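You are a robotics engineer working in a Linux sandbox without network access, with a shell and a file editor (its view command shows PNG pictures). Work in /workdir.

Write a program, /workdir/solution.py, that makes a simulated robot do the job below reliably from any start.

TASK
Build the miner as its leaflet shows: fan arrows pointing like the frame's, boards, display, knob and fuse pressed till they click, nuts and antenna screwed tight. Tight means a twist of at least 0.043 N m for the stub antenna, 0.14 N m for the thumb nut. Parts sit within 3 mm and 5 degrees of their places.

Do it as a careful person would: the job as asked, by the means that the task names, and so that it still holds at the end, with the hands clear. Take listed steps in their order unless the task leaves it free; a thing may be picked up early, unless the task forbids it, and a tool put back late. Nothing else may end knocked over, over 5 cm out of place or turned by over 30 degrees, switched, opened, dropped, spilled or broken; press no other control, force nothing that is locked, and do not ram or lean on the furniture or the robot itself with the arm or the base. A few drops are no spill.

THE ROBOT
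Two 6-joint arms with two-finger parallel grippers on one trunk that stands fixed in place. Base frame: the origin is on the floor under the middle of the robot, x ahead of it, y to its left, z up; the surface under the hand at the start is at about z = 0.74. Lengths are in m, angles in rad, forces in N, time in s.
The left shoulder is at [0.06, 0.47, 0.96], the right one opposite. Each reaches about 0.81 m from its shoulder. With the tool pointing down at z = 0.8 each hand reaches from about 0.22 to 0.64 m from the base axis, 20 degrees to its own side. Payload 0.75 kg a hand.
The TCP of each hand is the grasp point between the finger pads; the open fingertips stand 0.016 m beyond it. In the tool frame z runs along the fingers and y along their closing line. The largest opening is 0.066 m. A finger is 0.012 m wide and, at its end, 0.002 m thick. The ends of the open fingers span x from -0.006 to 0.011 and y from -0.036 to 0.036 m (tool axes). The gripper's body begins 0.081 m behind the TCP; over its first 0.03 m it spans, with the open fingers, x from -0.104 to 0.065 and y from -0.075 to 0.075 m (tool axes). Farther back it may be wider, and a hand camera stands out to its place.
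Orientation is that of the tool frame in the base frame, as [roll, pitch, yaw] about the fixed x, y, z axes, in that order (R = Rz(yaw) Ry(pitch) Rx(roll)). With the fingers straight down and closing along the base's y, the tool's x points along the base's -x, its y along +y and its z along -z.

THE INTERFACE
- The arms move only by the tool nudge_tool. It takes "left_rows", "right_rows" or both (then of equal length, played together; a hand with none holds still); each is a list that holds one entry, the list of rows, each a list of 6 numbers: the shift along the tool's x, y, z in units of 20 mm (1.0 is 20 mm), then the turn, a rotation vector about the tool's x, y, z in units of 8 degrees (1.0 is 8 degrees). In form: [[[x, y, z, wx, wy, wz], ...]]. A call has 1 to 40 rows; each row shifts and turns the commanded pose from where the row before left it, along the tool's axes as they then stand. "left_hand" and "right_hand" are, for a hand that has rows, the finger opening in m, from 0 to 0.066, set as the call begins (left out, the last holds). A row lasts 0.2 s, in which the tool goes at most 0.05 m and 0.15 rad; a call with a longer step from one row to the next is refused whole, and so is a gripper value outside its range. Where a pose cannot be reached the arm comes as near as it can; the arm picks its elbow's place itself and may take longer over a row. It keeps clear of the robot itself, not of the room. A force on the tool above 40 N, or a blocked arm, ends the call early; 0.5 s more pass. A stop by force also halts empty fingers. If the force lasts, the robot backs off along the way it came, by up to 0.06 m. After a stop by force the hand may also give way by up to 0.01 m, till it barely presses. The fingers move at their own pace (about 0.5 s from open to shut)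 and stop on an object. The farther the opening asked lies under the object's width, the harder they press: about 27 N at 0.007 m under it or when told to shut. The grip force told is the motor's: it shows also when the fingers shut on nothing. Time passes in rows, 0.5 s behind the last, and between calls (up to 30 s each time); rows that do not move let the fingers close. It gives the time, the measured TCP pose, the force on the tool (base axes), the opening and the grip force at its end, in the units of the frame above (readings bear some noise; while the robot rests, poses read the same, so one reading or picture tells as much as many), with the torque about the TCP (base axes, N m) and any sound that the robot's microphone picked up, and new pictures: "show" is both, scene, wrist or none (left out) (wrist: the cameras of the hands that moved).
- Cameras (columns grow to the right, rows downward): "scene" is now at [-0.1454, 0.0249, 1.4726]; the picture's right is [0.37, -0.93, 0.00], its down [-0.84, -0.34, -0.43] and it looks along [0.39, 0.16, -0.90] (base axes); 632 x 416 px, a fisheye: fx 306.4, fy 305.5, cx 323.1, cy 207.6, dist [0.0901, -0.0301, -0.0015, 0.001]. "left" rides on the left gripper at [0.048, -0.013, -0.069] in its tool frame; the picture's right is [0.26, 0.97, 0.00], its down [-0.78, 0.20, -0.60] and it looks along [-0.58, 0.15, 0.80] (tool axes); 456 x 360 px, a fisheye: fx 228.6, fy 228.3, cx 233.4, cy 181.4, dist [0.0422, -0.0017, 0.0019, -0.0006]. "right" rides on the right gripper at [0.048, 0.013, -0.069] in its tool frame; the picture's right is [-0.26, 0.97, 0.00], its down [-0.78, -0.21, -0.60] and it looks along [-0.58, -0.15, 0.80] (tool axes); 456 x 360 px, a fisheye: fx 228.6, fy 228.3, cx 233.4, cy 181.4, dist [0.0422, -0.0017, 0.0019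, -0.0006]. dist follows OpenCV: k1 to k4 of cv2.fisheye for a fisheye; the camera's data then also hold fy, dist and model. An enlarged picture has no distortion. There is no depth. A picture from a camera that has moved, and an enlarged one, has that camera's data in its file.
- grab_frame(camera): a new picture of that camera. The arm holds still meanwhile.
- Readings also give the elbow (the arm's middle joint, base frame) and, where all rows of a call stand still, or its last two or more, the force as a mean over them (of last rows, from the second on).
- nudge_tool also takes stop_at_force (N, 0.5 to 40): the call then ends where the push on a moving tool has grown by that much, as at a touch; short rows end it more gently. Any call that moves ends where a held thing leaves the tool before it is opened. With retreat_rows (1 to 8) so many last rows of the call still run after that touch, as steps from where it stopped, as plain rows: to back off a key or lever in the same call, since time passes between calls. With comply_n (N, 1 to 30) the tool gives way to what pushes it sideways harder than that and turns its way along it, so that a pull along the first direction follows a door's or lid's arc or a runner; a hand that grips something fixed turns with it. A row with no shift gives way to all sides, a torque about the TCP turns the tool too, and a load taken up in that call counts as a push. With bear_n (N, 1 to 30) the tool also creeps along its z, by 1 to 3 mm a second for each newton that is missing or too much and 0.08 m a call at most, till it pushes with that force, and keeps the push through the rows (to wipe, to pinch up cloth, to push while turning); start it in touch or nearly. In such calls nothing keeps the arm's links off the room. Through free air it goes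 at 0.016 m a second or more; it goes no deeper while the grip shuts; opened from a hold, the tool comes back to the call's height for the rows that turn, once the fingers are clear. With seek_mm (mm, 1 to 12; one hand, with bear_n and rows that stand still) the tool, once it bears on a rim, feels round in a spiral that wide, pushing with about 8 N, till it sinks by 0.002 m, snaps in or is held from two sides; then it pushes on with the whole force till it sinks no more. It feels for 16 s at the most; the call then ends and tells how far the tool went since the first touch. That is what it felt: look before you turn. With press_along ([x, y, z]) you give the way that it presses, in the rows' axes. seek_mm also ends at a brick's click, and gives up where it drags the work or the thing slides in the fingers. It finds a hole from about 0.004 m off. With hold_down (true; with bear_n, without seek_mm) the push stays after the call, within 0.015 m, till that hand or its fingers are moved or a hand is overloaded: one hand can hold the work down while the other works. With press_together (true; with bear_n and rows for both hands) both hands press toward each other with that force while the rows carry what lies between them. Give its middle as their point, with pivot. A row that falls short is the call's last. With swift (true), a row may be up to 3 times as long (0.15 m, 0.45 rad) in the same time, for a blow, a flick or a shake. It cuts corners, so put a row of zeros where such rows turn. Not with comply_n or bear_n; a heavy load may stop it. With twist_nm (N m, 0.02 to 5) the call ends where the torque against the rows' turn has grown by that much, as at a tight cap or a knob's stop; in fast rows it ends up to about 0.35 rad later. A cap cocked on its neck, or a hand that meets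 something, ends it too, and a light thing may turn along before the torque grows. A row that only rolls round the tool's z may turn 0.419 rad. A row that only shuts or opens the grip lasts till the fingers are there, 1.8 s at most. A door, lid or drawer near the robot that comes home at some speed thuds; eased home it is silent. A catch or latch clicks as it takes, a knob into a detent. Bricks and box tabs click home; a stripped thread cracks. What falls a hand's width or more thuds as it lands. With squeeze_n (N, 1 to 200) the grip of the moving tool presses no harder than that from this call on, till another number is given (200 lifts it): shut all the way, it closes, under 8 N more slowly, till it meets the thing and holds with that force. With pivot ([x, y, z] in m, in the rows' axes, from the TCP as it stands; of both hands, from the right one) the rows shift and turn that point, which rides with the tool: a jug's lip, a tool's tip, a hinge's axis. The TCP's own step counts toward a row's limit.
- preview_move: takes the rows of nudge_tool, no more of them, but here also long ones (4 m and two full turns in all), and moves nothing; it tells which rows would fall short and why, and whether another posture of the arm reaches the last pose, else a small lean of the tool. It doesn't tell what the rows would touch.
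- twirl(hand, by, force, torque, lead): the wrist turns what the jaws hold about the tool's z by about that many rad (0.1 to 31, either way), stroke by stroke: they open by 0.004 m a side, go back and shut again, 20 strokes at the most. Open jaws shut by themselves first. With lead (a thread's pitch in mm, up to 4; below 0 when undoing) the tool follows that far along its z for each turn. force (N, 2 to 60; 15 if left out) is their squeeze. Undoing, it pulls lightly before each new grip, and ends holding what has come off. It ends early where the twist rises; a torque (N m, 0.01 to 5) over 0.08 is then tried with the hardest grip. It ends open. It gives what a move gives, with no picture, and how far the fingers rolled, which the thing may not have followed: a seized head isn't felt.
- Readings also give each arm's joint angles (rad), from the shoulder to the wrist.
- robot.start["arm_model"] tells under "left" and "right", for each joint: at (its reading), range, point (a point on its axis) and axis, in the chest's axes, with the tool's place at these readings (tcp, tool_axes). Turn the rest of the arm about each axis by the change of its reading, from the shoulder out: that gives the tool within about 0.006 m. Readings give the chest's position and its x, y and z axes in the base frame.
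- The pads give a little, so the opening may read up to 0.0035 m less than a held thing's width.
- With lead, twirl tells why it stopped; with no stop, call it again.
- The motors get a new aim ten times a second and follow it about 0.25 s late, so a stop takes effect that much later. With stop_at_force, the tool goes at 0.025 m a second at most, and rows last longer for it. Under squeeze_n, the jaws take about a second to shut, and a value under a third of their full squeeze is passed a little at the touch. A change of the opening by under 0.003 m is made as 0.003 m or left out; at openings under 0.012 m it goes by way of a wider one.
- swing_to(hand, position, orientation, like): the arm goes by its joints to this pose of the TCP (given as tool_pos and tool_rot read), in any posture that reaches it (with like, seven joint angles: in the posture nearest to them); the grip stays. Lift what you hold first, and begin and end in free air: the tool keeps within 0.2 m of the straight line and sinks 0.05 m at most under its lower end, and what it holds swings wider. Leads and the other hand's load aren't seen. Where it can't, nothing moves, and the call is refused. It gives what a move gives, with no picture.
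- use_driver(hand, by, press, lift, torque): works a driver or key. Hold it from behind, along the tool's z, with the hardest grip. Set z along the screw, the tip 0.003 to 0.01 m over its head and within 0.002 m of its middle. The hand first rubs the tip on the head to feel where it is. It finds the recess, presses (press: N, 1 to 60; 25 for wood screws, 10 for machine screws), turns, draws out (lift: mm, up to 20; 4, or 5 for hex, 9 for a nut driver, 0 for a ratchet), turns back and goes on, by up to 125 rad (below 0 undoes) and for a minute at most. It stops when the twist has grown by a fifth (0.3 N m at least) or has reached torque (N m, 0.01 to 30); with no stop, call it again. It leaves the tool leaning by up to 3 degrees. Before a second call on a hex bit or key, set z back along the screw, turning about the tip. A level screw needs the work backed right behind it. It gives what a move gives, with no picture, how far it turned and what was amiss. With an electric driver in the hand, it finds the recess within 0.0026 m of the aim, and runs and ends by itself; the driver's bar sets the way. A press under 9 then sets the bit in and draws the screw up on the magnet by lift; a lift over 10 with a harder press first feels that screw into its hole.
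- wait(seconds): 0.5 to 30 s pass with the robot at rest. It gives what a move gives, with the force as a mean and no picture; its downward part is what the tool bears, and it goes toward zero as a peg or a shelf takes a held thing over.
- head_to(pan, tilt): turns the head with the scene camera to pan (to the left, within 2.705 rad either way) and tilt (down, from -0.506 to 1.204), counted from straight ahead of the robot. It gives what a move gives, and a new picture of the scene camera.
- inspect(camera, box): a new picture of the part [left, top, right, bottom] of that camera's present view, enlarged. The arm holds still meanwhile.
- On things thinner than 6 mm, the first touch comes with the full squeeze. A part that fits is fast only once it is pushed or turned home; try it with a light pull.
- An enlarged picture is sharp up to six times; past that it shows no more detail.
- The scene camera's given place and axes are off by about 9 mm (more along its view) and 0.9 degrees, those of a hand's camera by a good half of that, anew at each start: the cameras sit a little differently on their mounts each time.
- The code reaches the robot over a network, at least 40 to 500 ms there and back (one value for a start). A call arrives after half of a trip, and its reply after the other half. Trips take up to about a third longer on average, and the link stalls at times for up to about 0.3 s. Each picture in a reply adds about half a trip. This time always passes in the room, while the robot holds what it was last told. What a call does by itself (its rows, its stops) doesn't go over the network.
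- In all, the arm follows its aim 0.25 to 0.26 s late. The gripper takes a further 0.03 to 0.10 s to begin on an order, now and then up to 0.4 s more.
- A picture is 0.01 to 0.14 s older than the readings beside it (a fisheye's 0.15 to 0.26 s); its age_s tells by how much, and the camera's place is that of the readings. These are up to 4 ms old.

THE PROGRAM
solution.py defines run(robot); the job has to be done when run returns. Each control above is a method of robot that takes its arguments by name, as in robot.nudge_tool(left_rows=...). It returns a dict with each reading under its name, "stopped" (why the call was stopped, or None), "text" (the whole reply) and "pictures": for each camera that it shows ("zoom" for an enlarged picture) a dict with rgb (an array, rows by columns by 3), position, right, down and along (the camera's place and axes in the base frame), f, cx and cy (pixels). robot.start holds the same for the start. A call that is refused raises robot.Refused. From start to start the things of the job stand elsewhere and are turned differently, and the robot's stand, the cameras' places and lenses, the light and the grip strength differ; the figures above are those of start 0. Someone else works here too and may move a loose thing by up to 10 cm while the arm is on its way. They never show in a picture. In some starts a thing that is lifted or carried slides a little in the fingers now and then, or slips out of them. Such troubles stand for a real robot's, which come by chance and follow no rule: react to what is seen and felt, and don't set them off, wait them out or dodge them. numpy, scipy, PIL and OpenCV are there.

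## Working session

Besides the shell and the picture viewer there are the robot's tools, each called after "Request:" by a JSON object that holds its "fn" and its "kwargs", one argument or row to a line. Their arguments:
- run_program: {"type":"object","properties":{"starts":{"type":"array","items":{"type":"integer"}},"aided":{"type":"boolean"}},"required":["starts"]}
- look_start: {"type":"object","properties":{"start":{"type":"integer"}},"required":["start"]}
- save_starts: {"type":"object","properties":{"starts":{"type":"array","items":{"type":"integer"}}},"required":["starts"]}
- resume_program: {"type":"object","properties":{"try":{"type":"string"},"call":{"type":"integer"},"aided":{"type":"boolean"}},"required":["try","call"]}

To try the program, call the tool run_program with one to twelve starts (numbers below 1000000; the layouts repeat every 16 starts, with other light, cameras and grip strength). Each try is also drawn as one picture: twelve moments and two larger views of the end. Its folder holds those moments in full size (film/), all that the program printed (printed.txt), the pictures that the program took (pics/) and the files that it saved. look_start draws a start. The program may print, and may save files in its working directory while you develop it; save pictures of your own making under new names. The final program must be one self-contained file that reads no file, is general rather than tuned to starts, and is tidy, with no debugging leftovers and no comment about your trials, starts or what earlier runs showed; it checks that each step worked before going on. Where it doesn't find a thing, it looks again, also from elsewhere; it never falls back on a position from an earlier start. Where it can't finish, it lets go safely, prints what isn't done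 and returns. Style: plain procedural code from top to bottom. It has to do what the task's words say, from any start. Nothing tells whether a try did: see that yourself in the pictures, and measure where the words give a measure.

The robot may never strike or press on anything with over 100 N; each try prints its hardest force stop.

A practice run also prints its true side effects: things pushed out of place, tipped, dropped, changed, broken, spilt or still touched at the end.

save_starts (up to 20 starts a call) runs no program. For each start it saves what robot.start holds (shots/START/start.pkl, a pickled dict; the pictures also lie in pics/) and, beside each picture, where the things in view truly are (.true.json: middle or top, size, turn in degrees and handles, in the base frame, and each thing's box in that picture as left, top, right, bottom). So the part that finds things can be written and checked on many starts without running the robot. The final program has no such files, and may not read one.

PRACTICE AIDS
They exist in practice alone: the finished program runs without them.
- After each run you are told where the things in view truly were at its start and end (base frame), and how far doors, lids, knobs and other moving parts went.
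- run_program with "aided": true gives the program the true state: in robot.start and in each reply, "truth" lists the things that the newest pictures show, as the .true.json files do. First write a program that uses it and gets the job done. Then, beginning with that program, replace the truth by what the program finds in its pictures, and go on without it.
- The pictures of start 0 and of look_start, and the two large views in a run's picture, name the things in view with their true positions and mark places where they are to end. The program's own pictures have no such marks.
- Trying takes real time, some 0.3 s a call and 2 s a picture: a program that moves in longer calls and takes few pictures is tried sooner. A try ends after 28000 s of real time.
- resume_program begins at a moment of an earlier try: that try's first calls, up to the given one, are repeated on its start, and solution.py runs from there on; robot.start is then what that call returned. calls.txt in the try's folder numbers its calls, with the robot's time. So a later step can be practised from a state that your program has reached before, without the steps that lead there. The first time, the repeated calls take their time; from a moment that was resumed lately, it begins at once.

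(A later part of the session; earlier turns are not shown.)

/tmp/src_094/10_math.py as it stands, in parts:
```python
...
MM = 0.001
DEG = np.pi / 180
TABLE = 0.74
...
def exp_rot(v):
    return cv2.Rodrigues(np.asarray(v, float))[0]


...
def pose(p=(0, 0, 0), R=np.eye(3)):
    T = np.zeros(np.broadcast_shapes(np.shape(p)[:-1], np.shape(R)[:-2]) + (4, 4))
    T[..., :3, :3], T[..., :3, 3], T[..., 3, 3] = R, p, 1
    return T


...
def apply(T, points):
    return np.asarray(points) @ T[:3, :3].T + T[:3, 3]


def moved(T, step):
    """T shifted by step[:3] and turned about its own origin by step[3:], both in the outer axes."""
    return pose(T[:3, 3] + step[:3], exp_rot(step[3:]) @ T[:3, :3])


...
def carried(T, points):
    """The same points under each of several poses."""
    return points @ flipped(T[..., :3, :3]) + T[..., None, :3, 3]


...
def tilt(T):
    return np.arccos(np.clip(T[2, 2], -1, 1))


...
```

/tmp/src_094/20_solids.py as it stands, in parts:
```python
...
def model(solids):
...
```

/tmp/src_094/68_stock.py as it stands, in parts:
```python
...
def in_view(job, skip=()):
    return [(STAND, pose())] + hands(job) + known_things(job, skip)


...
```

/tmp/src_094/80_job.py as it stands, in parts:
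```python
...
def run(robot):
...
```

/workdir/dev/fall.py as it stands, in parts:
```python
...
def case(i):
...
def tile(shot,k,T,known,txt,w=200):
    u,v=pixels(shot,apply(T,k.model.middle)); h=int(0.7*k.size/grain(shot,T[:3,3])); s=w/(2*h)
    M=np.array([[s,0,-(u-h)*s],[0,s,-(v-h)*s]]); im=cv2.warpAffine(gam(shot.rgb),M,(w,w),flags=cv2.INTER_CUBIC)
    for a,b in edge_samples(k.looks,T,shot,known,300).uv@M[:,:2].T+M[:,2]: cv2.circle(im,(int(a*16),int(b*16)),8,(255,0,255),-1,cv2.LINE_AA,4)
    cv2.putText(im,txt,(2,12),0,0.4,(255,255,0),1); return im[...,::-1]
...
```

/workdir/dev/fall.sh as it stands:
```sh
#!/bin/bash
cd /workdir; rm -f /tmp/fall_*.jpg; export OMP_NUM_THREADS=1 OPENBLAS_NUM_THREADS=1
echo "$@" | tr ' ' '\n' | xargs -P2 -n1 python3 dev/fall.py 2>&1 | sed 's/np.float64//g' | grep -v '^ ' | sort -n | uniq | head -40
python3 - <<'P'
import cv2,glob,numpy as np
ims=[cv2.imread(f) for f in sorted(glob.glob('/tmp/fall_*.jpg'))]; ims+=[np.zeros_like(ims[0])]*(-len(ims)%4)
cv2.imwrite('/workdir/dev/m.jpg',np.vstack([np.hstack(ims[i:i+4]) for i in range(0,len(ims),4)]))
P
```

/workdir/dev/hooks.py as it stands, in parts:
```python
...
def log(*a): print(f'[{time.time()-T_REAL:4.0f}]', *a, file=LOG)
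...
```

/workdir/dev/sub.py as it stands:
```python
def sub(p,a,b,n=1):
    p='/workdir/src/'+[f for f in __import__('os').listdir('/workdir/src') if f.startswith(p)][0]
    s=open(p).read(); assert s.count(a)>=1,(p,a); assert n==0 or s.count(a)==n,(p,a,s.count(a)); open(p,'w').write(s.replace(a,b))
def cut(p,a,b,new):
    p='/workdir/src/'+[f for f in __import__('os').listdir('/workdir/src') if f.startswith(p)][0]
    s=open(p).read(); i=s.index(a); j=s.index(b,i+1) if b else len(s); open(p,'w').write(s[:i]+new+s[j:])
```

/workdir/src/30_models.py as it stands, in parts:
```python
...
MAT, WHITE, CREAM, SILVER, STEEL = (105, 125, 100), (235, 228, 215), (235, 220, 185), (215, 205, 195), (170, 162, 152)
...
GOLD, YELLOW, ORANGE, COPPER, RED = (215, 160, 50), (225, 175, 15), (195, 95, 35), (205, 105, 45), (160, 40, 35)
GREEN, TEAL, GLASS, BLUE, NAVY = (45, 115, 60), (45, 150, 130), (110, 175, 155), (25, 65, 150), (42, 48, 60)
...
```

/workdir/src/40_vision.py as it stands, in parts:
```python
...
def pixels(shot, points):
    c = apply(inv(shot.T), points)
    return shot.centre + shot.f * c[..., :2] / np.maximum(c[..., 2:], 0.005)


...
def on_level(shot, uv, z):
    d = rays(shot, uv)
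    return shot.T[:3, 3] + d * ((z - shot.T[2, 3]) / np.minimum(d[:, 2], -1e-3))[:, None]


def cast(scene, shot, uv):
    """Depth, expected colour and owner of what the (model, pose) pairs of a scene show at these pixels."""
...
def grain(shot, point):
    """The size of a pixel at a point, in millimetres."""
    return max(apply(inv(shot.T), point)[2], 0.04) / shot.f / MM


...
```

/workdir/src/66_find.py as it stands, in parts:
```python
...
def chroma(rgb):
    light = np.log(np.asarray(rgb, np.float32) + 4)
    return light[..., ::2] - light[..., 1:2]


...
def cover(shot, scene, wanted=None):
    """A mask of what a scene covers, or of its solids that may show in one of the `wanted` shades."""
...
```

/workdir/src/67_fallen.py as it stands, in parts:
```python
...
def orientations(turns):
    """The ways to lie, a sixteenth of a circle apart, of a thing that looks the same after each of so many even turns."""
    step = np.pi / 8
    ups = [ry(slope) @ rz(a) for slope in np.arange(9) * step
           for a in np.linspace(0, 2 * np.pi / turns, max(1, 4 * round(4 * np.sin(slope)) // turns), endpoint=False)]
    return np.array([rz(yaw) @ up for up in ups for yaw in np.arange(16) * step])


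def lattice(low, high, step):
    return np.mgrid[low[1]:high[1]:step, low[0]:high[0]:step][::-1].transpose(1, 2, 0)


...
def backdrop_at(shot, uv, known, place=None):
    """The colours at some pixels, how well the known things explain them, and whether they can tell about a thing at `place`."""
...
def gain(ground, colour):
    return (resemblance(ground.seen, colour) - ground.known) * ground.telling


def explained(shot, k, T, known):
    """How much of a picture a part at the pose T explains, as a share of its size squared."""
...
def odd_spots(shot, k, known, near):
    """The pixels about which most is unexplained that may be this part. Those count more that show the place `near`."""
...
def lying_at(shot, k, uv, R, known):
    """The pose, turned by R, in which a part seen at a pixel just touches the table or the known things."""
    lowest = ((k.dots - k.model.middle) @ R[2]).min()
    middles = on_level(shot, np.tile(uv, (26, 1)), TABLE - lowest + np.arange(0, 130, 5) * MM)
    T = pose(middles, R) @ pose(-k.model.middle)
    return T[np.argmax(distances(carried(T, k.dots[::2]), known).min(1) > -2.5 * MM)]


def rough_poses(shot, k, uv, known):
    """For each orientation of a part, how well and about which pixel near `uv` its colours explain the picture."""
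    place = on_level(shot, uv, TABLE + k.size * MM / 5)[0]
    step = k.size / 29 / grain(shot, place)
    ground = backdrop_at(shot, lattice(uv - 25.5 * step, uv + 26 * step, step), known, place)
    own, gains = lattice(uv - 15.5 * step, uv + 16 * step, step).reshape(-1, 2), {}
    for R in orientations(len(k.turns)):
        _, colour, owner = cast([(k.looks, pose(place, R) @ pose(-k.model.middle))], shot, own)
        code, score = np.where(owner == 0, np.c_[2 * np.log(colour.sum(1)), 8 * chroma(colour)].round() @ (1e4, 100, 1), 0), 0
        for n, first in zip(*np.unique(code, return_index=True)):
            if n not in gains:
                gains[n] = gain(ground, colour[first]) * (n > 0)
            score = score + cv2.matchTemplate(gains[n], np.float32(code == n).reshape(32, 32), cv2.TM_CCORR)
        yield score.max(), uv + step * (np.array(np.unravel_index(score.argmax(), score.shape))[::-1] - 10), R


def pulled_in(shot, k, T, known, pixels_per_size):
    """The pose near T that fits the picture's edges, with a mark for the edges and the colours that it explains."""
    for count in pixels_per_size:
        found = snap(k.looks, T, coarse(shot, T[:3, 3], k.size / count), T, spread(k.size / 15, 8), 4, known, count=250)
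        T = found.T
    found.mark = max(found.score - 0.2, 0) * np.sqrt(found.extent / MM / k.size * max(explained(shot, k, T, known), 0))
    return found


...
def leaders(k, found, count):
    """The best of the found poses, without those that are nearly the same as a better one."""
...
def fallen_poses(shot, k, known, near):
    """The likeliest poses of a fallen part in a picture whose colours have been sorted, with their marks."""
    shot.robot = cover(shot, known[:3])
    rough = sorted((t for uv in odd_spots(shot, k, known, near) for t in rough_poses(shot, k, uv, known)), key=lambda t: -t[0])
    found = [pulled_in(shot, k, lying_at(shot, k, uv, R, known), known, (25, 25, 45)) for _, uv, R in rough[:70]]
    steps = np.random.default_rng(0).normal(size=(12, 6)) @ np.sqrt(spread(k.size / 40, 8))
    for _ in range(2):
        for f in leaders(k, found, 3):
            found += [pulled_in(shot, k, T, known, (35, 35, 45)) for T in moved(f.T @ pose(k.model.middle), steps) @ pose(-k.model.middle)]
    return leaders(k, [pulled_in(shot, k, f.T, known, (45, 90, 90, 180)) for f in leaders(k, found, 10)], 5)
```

View /workdir/dev/m.jpg

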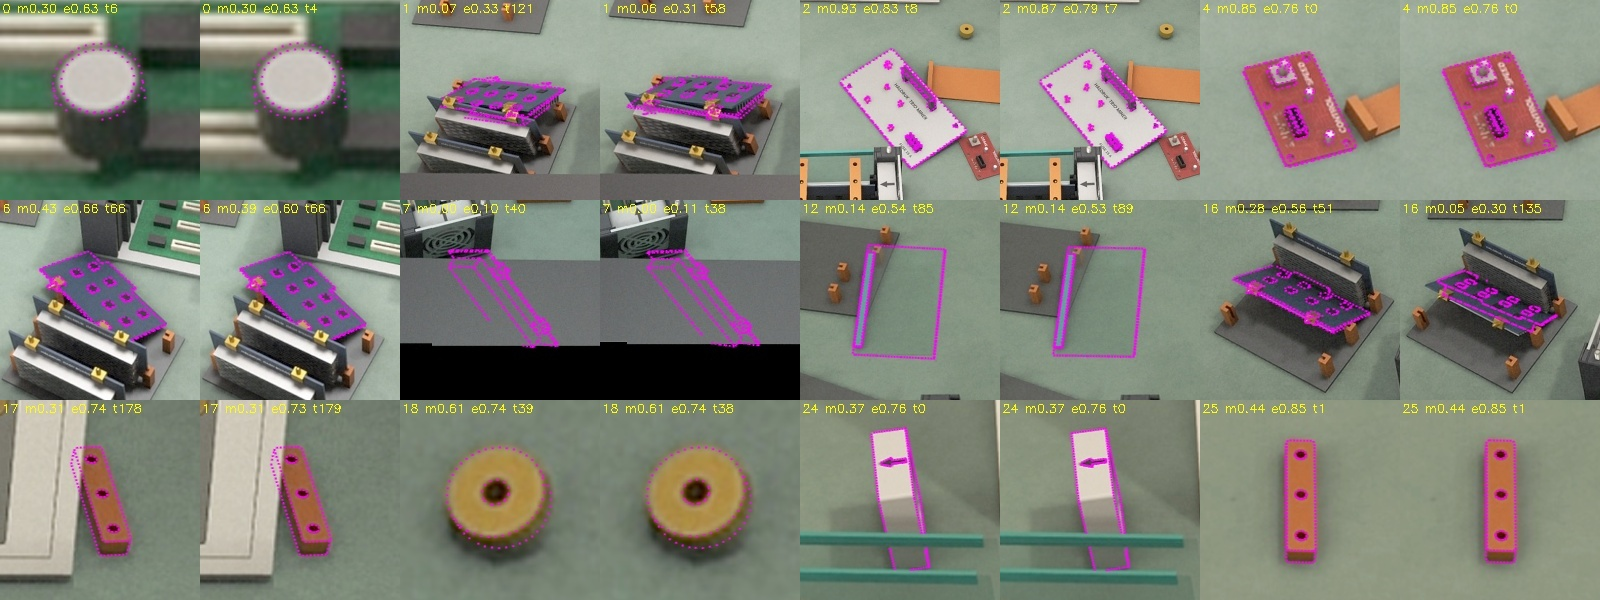

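```bash
cd /workdir && python3 - <<'E'
exec(open('/workdir/dev/sub.py').read())
sub('67','''            found += [pulled_in(shot, k, T, known, (35, 35, 45)) for T in moved(f.T @ pose(k.model.middle), steps) @ pose(-k.model.middle)]
''','''            nearby = [moved(f.T @ pose(k.model.middle), step) @ pose(-k.model.middle) for step in steps]
            found += [pulled_in(shot, k, T, known, (35, 35, 45)) for T in nearby]
''')
E
time dev/fall.sh 1 6 7 16 12 17; python3 - <<'E'
import sys; sys.argv=sys.argv[:1]; __name__='x'
exec(open('/workdir/dev/fall.py').read())
import cProfile,pstats
job,shot,k,near=case(1); known=in_view(job)
cProfile.run('fallen_poses(shot,k,known,near)','/tmp/prof'); s=pstats.Stats('/tmp/prof'); 
for (f,l,n),v in sorted(s.stats.items(),key=lambda t:-t[1][3])[2:16]: print(n,v[0],round(v[2],1),round(v[3],1))
E
```

```text
1 hash board 17.6s [((0.09), (0.37), 118), ((0.06), (0.3), 59), ((0.03), (0.27), 116)] [273. 230. 789.]
6 hash board 16.0s [((0.43), (0.66), 66), ((0.34), (0.55), 66), ((0.05), (0.26), 79)] [316.  49. 762.]
7 hash board 16.9s [((0.32), (0.64), 4), ((0.21), (0.51), 6), ((0.2), (0.64), 175)] [251. 148. 776.]
12 side panel 7.5s [((0.14), (0.54), 83), ((0.14), (0.53), 87), ((0.13), (0.53), 92)] [484. 190. 753.]
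16 hash board 14.1s [((0.09), (0.35), 134), ((0.07), (0.34), 33), ((0.06), (0.31), 10)] [345. 174. 769.]
17 bus bar 6.8s [((0.31), (0.72), 179), ((0.3), (0.72), 179), ((0.3), (0.72), 1)] [ 704. -295.  745.]
fallen_poses 1 0.0 16.7
<built-in method builtins.sorted> 1558 0.0 7.7
<genexpr> 1441 0.0 7.7
rough_poses 1441 0.5 7.7
cast 2212 3.9 7.2
pulled_in 152 0.0 7.0
snap 466 0.2 4.9
<matchTemplate> 9646 4.2 4.2
edge_samples 466 0.6 3.9
<method 'reduce' of 'numpy.ufunc' objects> 296497 2.1 2.1
explained 152 0.0 2.0
lying_at 70 0.0 1.8
distances 70 0.6 1.7
pixels 22945 0.3 1.0
real	0m49.664s
user	1m35.664s
sys	0m1.616s
```

```bash
cd /workdir && python3 - <<'E'
exec(open('/workdir/dev/sub.py').read())
cut('67','def rough_poses(','def pulled_in(','''def colour_matches(shot, k, uv, known, turns, across, reach):
    """How well a part's colours explain the picture in each of the turns, at the best pixel within `reach` steps of `uv`.

    The part's size is `across` steps."""
    place = on_level(shot, uv, TABLE + k.size * MM / 5)[0]
    step, half = k.size / across / grain(shot, place), across // 2 + 1.5
    ground = backdrop_at(shot, lattice(uv - (half + reach) * step, uv + (half + reach + 0.5) * step, step), known, place)
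    own, gains, matches = lattice(uv - half * step, uv + (half + 0.5) * step, step), {}, []
    for R in turns:
        _, colour, owner = cast([(k.looks, pose(place, R) @ pose(-k.model.middle))], shot, own.reshape(-1, 2))
        code, score = np.where(owner == 0, np.c_[1.5 * np.log(colour.sum(1)), 6 * chroma(colour)].round() @ (1e4, 100, 1), 0), 0
        for n, first, count in zip(*np.unique(code, return_index=True, return_counts=True)):
            if n > 0:
                gains[n] = gains[n] if n in gains else gain(ground, colour[first])
                score = score + cv2.filter2D(gains[n], -1, np.float32(code == n).reshape(own.shape[:2]), anchor=(0, 0))[:2 * reach + 1, :2 * reach + 1]
        best = np.unravel_index(np.argmax(score), (2 * reach + 1,) * 2)
        matches.append(Record(score=np.max(score), uv=uv + step * (np.array(best[::-1]) - reach), R=R))
    return sorted(matches, key=lambda m: -m.score)


def rough_poses(shot, k, known, near):
    """The poses in which a part's colours explain the picture best."""
    matches = [m for uv in odd_spots(shot, k, known, near) for m in colour_matches(shot, k, uv, known, orientations(len(k.turns)), 28, 10)]
    matches, ways = sorted(matches, key=lambda m: -m.score)[:30], np.r_[np.zeros((1, 3)), np.eye(3), -np.eye(3)]
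    for angle, count in ((11, 30), (8, 24), (5, 18)):
        matches = [colour_matches(shot, k, m.uv, known, [exp_rot(way * angle * DEG) @ m.R for way in ways], 44, 3)[0] for m in matches[:count]] + matches[count:]
        matches[:count] = sorted(matches[:count], key=lambda m: -m.score)
    return [lying_at(shot, k, m.uv, m.R, known) for m in matches]


''')
cut('67','''    rough = sorted(''','''    steps = ''','''    found = [pulled_in(shot, k, T, known, (25, 35, 45)) for T in rough_poses(shot, k, known, near)]
''')
E
cat > /tmp/t.py <<'E'
import sys; sys.argv=sys.argv[:1]; __name__='x'
exec(open('/workdir/dev/fall.py').read())
rows=[]
for i in (1,16):
    job,shot,k,near=case(i); known=in_view(job); shot.robot=cover(shot,known[:3]); t=time.time()
    Ts=rough_poses(shot,k,known,near); print(time.time()-t)
    Ts=[f.T for f in leaders(k,[Record(T=T,mark=-n) for n,T in enumerate(Ts)],7)]
    ims=[tile(shot,k,T,known,f't{tilt(T)/DEG:.0f} x{explained(shot,k,T,known):.3f}') for T in Ts]
    uv0=pixels(shot,apply(Ts[0],k.model.middle)); g=backdrop_at(shot,lattice(uv0-100,uv0+99.5,1.0),known,apply(Ts[0],k.model.middle))
    ims.append(np.dstack([(127+127*gain(g,0.75*np.array(c))) for c in (NAVY,SILVER,GOLD)]).astype(np.uint8))
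    rows.append(np.hstack((ims+[ims[-1]]*8)[:8]))
cv2.imwrite('/workdir/dev/m.jpg',np.vstack(rows))
E
python3 /tmp/t.py 2>&1 | tail -5
```

```text
11.458328247070312
13.51587176322937
```

View /workdir/dev/m.jpg

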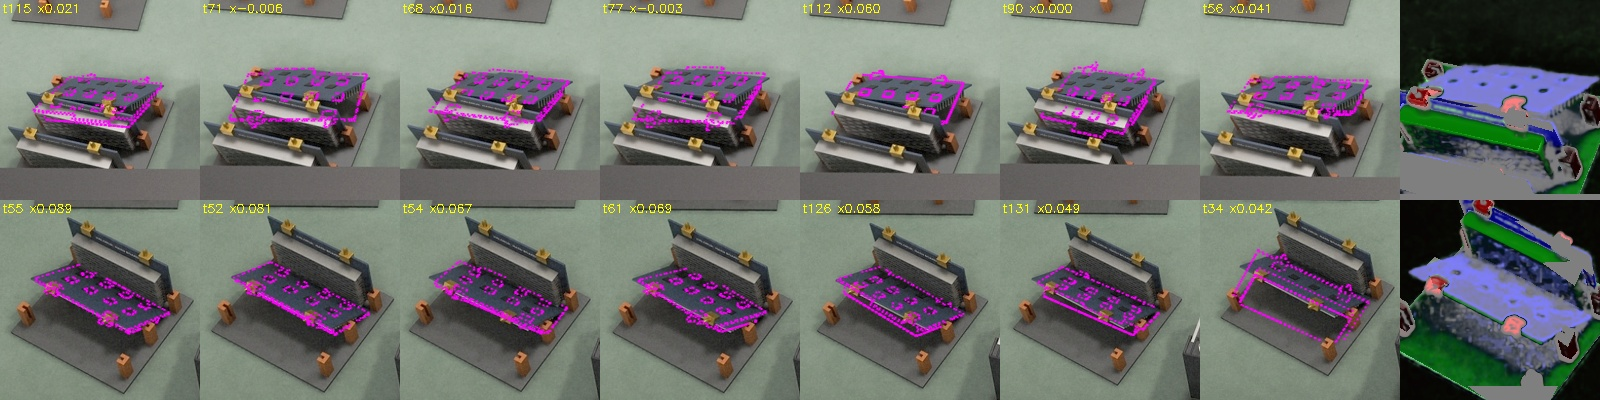

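```bash
cd /workdir && python3 - <<'E'
exec(open('/workdir/dev/sub.py').read())
sub('67','.min(1) > -2.5 * MM)]','.min(1) > -k.size * MM / 20)]')
sub('67','np.tile(uv, (26, 1)), TABLE - lowest + np.arange(0, 130, 5) * MM)','np.tile(uv, (33, 1)), TABLE - lowest + np.arange(0, 130, 4) * MM)')
sub('67','carried(T, k.dots[::2])','carried(T, k.dots[::len(k.dots) // 60 + 1])')
E
time dev/fall.sh $(seq 0 25) | cut -c1-120
```

```text
0 knob 9.1s [((0.3), (0.63), 4), ((0.29), (0.62), 2), ((0.29), (0.61), 6)] [427.  89. 751.]
1 hash board 22.1s [((0.04), (0.28), 69), ((0.03), (0.26), 76), ((0.03), (0.26), 68)] [274. 234. 769.]
2 deck 17.0s [((0.91), (0.82), 8), ((0.68), (0.93), 172), ((0.67), (0.92), 172)] [432. -38. 756.]
3 thumb nut 6.7s [((0.6), (0.79), 1), ((0.38), (0.55), 177), ((0.38), (0.55), 178)] [376.   3. 744.]
4 control board 17.5s [((0.85), (0.76), 0), ((0.65), (0.86), 179), ((0.65), (0.86), 179)] [ 356. -138.  750.]
5 fan 13.9s [((0.65), (0.74), 0), ((0.53), (0.69), 180), ((0.52), (0.68), 90)] [276. 192. 767.]
6 hash board 22.7s [((0.43), (0.66), 66), ((0.05), (0.27), 106), ((0.05), (0.26), 107)] [316.  49. 763.]
7 hash board 22.7s [((0.32), (0.64), 4), ((0.2), (0.64), 175), ((0.14), (0.52), 169)] [251. 148. 776.]
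8 thumb nut 7.6s [((0.68), (0.84), 1), ((0.46), (0.61), 179), ((0.46), (0.6), 179)] [443. -59. 744.]
9 knob 7.5s [((0.39), (0.74), 4)] [ 397. -416.  749.]
10 antenna 7.0s [((0.16), (0.87), 0), ((0.15), (0.86), 1)] [ 362. -386.  763.]
11 thumb nut 4.6s [((0.72), (0.85), 1), ((0.48), (0.61), 179), ((0.42), (0.55), 164)] [398. 357. 746.]
12 side panel 5.6s [((0.14), (0.54), 85), ((0.14), (0.54), 86), ((0.14), (0.55), 100)] [482. 190. 756.]
13 deck 16.8s [((0.86), (0.8), 1), ((0.63), (0.93), 180), ((0.6), (0.84), 180)] [427.  31. 752.]
14 control board 12.9s [((0.81), (0.76), 1), ((0.62), (0.86), 179), ((0.62), (0.86), 179)] [ 454. -177.  751.]
15 fuse 8.0s [((0.69), (0.78), 86), ((0.68), (0.77), 87), ((0.37), (0.55), 64)] [ 409. -373.  741.]
16 hash board 19.1s [((0.31), (0.57), 51), ((0.09), (0.36), 134), ((0.07), (0.32), 10)] [341. 181. 770.]
17 bus bar 9.4s [((0.3), (0.72), 179), ((0.3), (0.71), 1), ((0.3), (0.71), 1)] [ 703. -295.  746.]
18 thumb nut 6.6s [((0.62), (0.75), 40), ((0.61), (0.74), 41), ((0.56), (0.72), 135)] [ 612. -393.  749.]
19 bus bar 7.6s [((0.49), (0.85), 2), ((0.49), (0.85), 178), ((0.25), (0.67), 101)] [ 460. -155.  748.]
20 control board 14.4s [((0.77), (0.76), 1), ((0.54), (0.82), 179), ((0.53), (0.81), 179)] [ 537. -285.  748.]
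21 fuse 8.0s [((0.57), (0.74), 90), ((0.55), (0.73), 90), ((0.44), (0.63), 110)] [456. -92. 740.]
22 fuse 8.4s [((0.73), (0.88), 88), ((0.36), (0.58), 92), ((0.35), (0.57), 92)] [512. -92. 744.]
23 thumb nut 6.7s [((0.64), (0.8), 0), ((0.64), (0.8), 1), ((0.45), (0.59), 178)] [399.  38. 744.]
24 fan 13.1s [((0.39), (0.81), 3), ((0.34), (0.75), 0), ((0.34), (0.76), 92)] [648. 204. 774.]
25 bus bar 7.8s [((0.44), (0.85), 1), ((0.44), (0.85), 179), ((0.44), (0.86), 179)] [466. -84. 745.]
real	3m12.467s
user	6m11.431s
sys	0m6.798s
```

```bash
cd /workdir && sed -n 505,557p src/75_handle.py && sed -n 88,102p src/55_motion.py && sed -n 42,58p src/60_sight.py && grep -n "Record\b" src/10_math.py | head -3 && grep -n "lost\|tumbled\|falls\|in_view\|look_for\|kind is" src/*.py | grep -v "^src/52" | cut -c1-110
```

```text
            return
        if slack > 3:
            first = part
    if first.score > 0.45:
        thing.T, thing.state, thing.refits = first.T, "loose", thing.refits + 1
        raise Trouble("the %s does not sit right" % k.name)


def new_work(job, plan):
    thing, k = plan.thing, plan.thing.kind
    base = fitted(job, k.base)[0]
    return Record(arm=plan.arm, thing=thing, base=base, local=base.T, place=plan.place, seat=k.seats[plan.place] @ plan.turned,
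                  clicks=job.clicks, thread=job.threads.setdefault((k.name, plan.place), Record(turned=0.0, idle=[0.05])))


def hover(job, work, height, **options):
    """Brings the hand over a seat, and the other hand's camera to where it sees that."""
    arm, k = work.arm, work.thing.kind
    busy = [posture(arm, over_seat(work, mm)) for mm in (height - 2, 0, height / 2, height + 26)]
    make_way(job, arm, busy)
    travel(job, arm, posture(arm, over_seat(work, height + 16)), pace=1.0, rest=0, **options)
    line(job, arm, over_seat(work, height), pace=5, calm=True)
    watch(job, other(job, arm), apply(raised(work.local @ work.seat, k.depth + 5), k.pins), busy)
    stage(job, 'hover', work)  #D


def fit_part(job, plan):
    work = new_work(job, plan)
    plan.arm.tries += 1
    hover(job, work, plan.thing.kind.depth + 14)
    measure_held(job, work)
    insert(job, work)
    if plan.thing.kind.twist:
        work.thread.turned = 0.0
        screw(job, work)
    leave_fitted(job, work)


def screw_on(job, plan):
    """Goes on with a part that has been left on its thread."""
    work, arm, k = new_work(job, plan), plan.arm, plan.thing.kind
    arm.grip, arm.bias = inv(k.grasps[0]), np.zeros(6)
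    hover(job, work, clearance(plan.thing), opening=k.widths[0] + 24)
    part = sought(k.model, on_thread(work, work.local @ work.seat), spread(4, 2), 10)
    if norm(measure(job, work, part, 10)[:2, 3]) > 3 * MM or part.score < 0.35:
        lose(job, plan.thing)
        raise Trouble("the %s is not on its thread" % k.name)
    angle = -arm.side * arm.goal[5]
    line(job, arm, raised(round_thread(work, part.T, angle), 13), pace=5, calm=True)
    grip_on_thread(job, work, part.T, angle)
    screw(job, work)
    leave_fitted(job, work)

    arm.goal = q
    return q - sag(arm.side, q) + arm.lead


def check_move(job, mover, reply):
    """Raises Trouble if a hand has lost its load, or if something has held up the arm that moved."""
    stop = reply["stopped"] or ""
    for arm in job.arms:
        if arm.held and (arm.opening < max(arm.width - 6, 0.35) or ("left the" in stop and "(%s" % other(job, arm).name not in stop)):
            thing, arm.held = arm.held, None
            lose(job, thing)
            raise Trouble("the %s has slipped from the %s hand" % (thing.name, arm.name))
    if (stop and "left the" not in stop) or norm((tool(mover) - true_tool(mover, mover.goal))[:3, 3]) > 30 * MM:
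        lose_aim(mover)
        raise Trouble("something is in the way of the %s arm" % mover.name)
def panorama(job):
    """The head's view of the whole table, put together from enlarged pictures."""
    cell = np.array([(x, y, 0) for x in (-0.15, 0.15) for y in (-0.17, 0.17)])
    tiles = [shoot(job, job.head, cell + (x, y, TABLE), 20) for y in (0.5, 0.17, -0.17, -0.5) for x in (0.68, 0.37)]
    f = np.median([tile.f for tile in tiles])
    low = np.min([-tile.centre * f / tile.f for tile in tiles], axis=0)
    size = (np.max([(tile.size - 1 - tile.centre) * f / tile.f for tile in tiles], axis=0) - low).astype(int)
    rgb = np.zeros((size[1], size[0], 3), np.uint8)
    for tile in tiles:
        warp = np.c_[np.eye(2) * f / tile.f, -tile.centre * f / tile.f - low]
        cv2.warpAffine(tile.rgb, warp, size.tolist(), rgb, cv2.INTER_LINEAR, cv2.BORDER_TRANSPARENT)
    return make_shot(dict(rgb=rgb, f=f, cx=-low[0], cy=-low[1]), tiles[0].T)


def hands(job):
    """Both hands as (model, pose) pairs."""
    return [(hand_model(arm.side, round(arm.opening)), tool(arm)) for arm in job.arms]
4:from types import SimpleNamespace as Record
src/55_motion.py:93:    """Raises Trouble if a hand has lost its load, or if something has held up the arm tha
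src/55_motion.py:126:    With `calm` the command falls back at the end, so that the arm does not creep on whil
src/66_find.py:202:    looks_of("fan", FAN, "white", 45, 0.1, (0, 0, 30), 35, rests=(pose(), *KINDS["fan"].fal
src/66_find.py:203:    looks_of("fan guard", GRILLE, "white grey", 50, 0.2, (0, 0, 2), 30, rests=KINDS["fan gu
src/66_find.py:204:    looks_of("hash board", BOARD, "grey black blue", 60, 0.3, (0, 0, 11), 40, rests=KINDS["
src/66_find.py:205:    looks_of("bus bar", BAR, "orange", 30, 0.08, (0, 0, 8), 20, 180, (pose(), KINDS["bus ba
src/66_find.py:206:    looks_of("display", DISPLAY, "blue", 24, 0.06, (0, 0, 7), 10, rests=(DISPLAY_AT_REST, *
src/66_find.py:207:    looks_of("antenna", ANTENNA, "black grey", 24, 0.15, (0, 0, 15), 30, rests=(pose(), *KI
src/68_stock.py:6:                  on_frame=pose(), rack=None, place=0, refits=0, tumbled=False)
src/68_stock.py:14:    for rest, turned, level in product(k.rests + k.falls, k.turns[:2], (TABLE, DECK_TOP)):
src/68_stock.py:49:    job.lost.append(thing.name)
src/68_stock.py:52:def in_view(job, skip=()):
src/68_stock.py:56:def look_for(job, name):
src/68_stock.py:57:    """How to find a thing. One that has been lost may also have toppled."""
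src/68_stock.py:58:    return FALLEN_LOOKS.get(name, LOOKS.get(name)) if name in job.lost else LOOKS.get(name)
src/68_stock.py:63:    for thing in [t for t in job.things if t.state == "loose" and look_for(job, t.name) and
src/68_stock.py:64:        look, known = look_for(job, thing.name), in_view(job, [thing])
src/68_stock.py:85:    origin, known = group[0].T, in_view(job, group)
src/68_stock.py:104:    return [(T, rack) for T, rack in places if all(norm((t.T - T)[:3, 3]) > 8 * MM for t i
src/68_stock.py:109:        found = fit(k.model, T, spread(2, 1.5), shot, 5, in_view(job))
src/68_stock.py:118:        if k.base and lacking(job, k.name) and (k.name in job.lost or not k.rests):
src/68_stock.py:120:    for name in dict.fromkeys([*LOOKS, *job.lost]):
src/68_stock.py:121:        look = look_for(job, name)
src/68_stock.py:122:        for T in search(shot, look, in_view(job), lacking(job, name)) if look and lacking(
src/68_stock.py:124:            job.things[-1].tumbled = name in job.lost
src/68_stock.py:154:                        for mask in (shot.shades == 0, shot.shades == SHADES.index("red"),
src/68_stock.py:208:    known = in_view(job, [fan])
src/68_stock.py:219:    """Finds out on which of its four sides a fan that has tumbled has its arrow."""
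src/68_stock.py:230:    fan.T, fan.tumbled = (unseen or [fan.T])[-1], False
src/70_start.py:4:    job = Record(robot=robot, things=[], scenery=[], lost=[], sightings=[], threads={}, clic
src/72_choose.py:227:    for rest in thing.kind.rests + thing.kind.falls:
src/72_choose.py:311:        plan = cheapest(handover_plan(job, thing, arm) for thing in things if thing.kind.
src/72_choose.py:326:        picks = [np.array([pick_costs(job, arm, t, []).min(0) for arm in job.arms]) for t
src/80_job.py:41:    for fan in [t for t in loose(job, name) if t.name == "fan" and t.tumbled]:
src/80_job.py:54:        job.lost.append(name)
```

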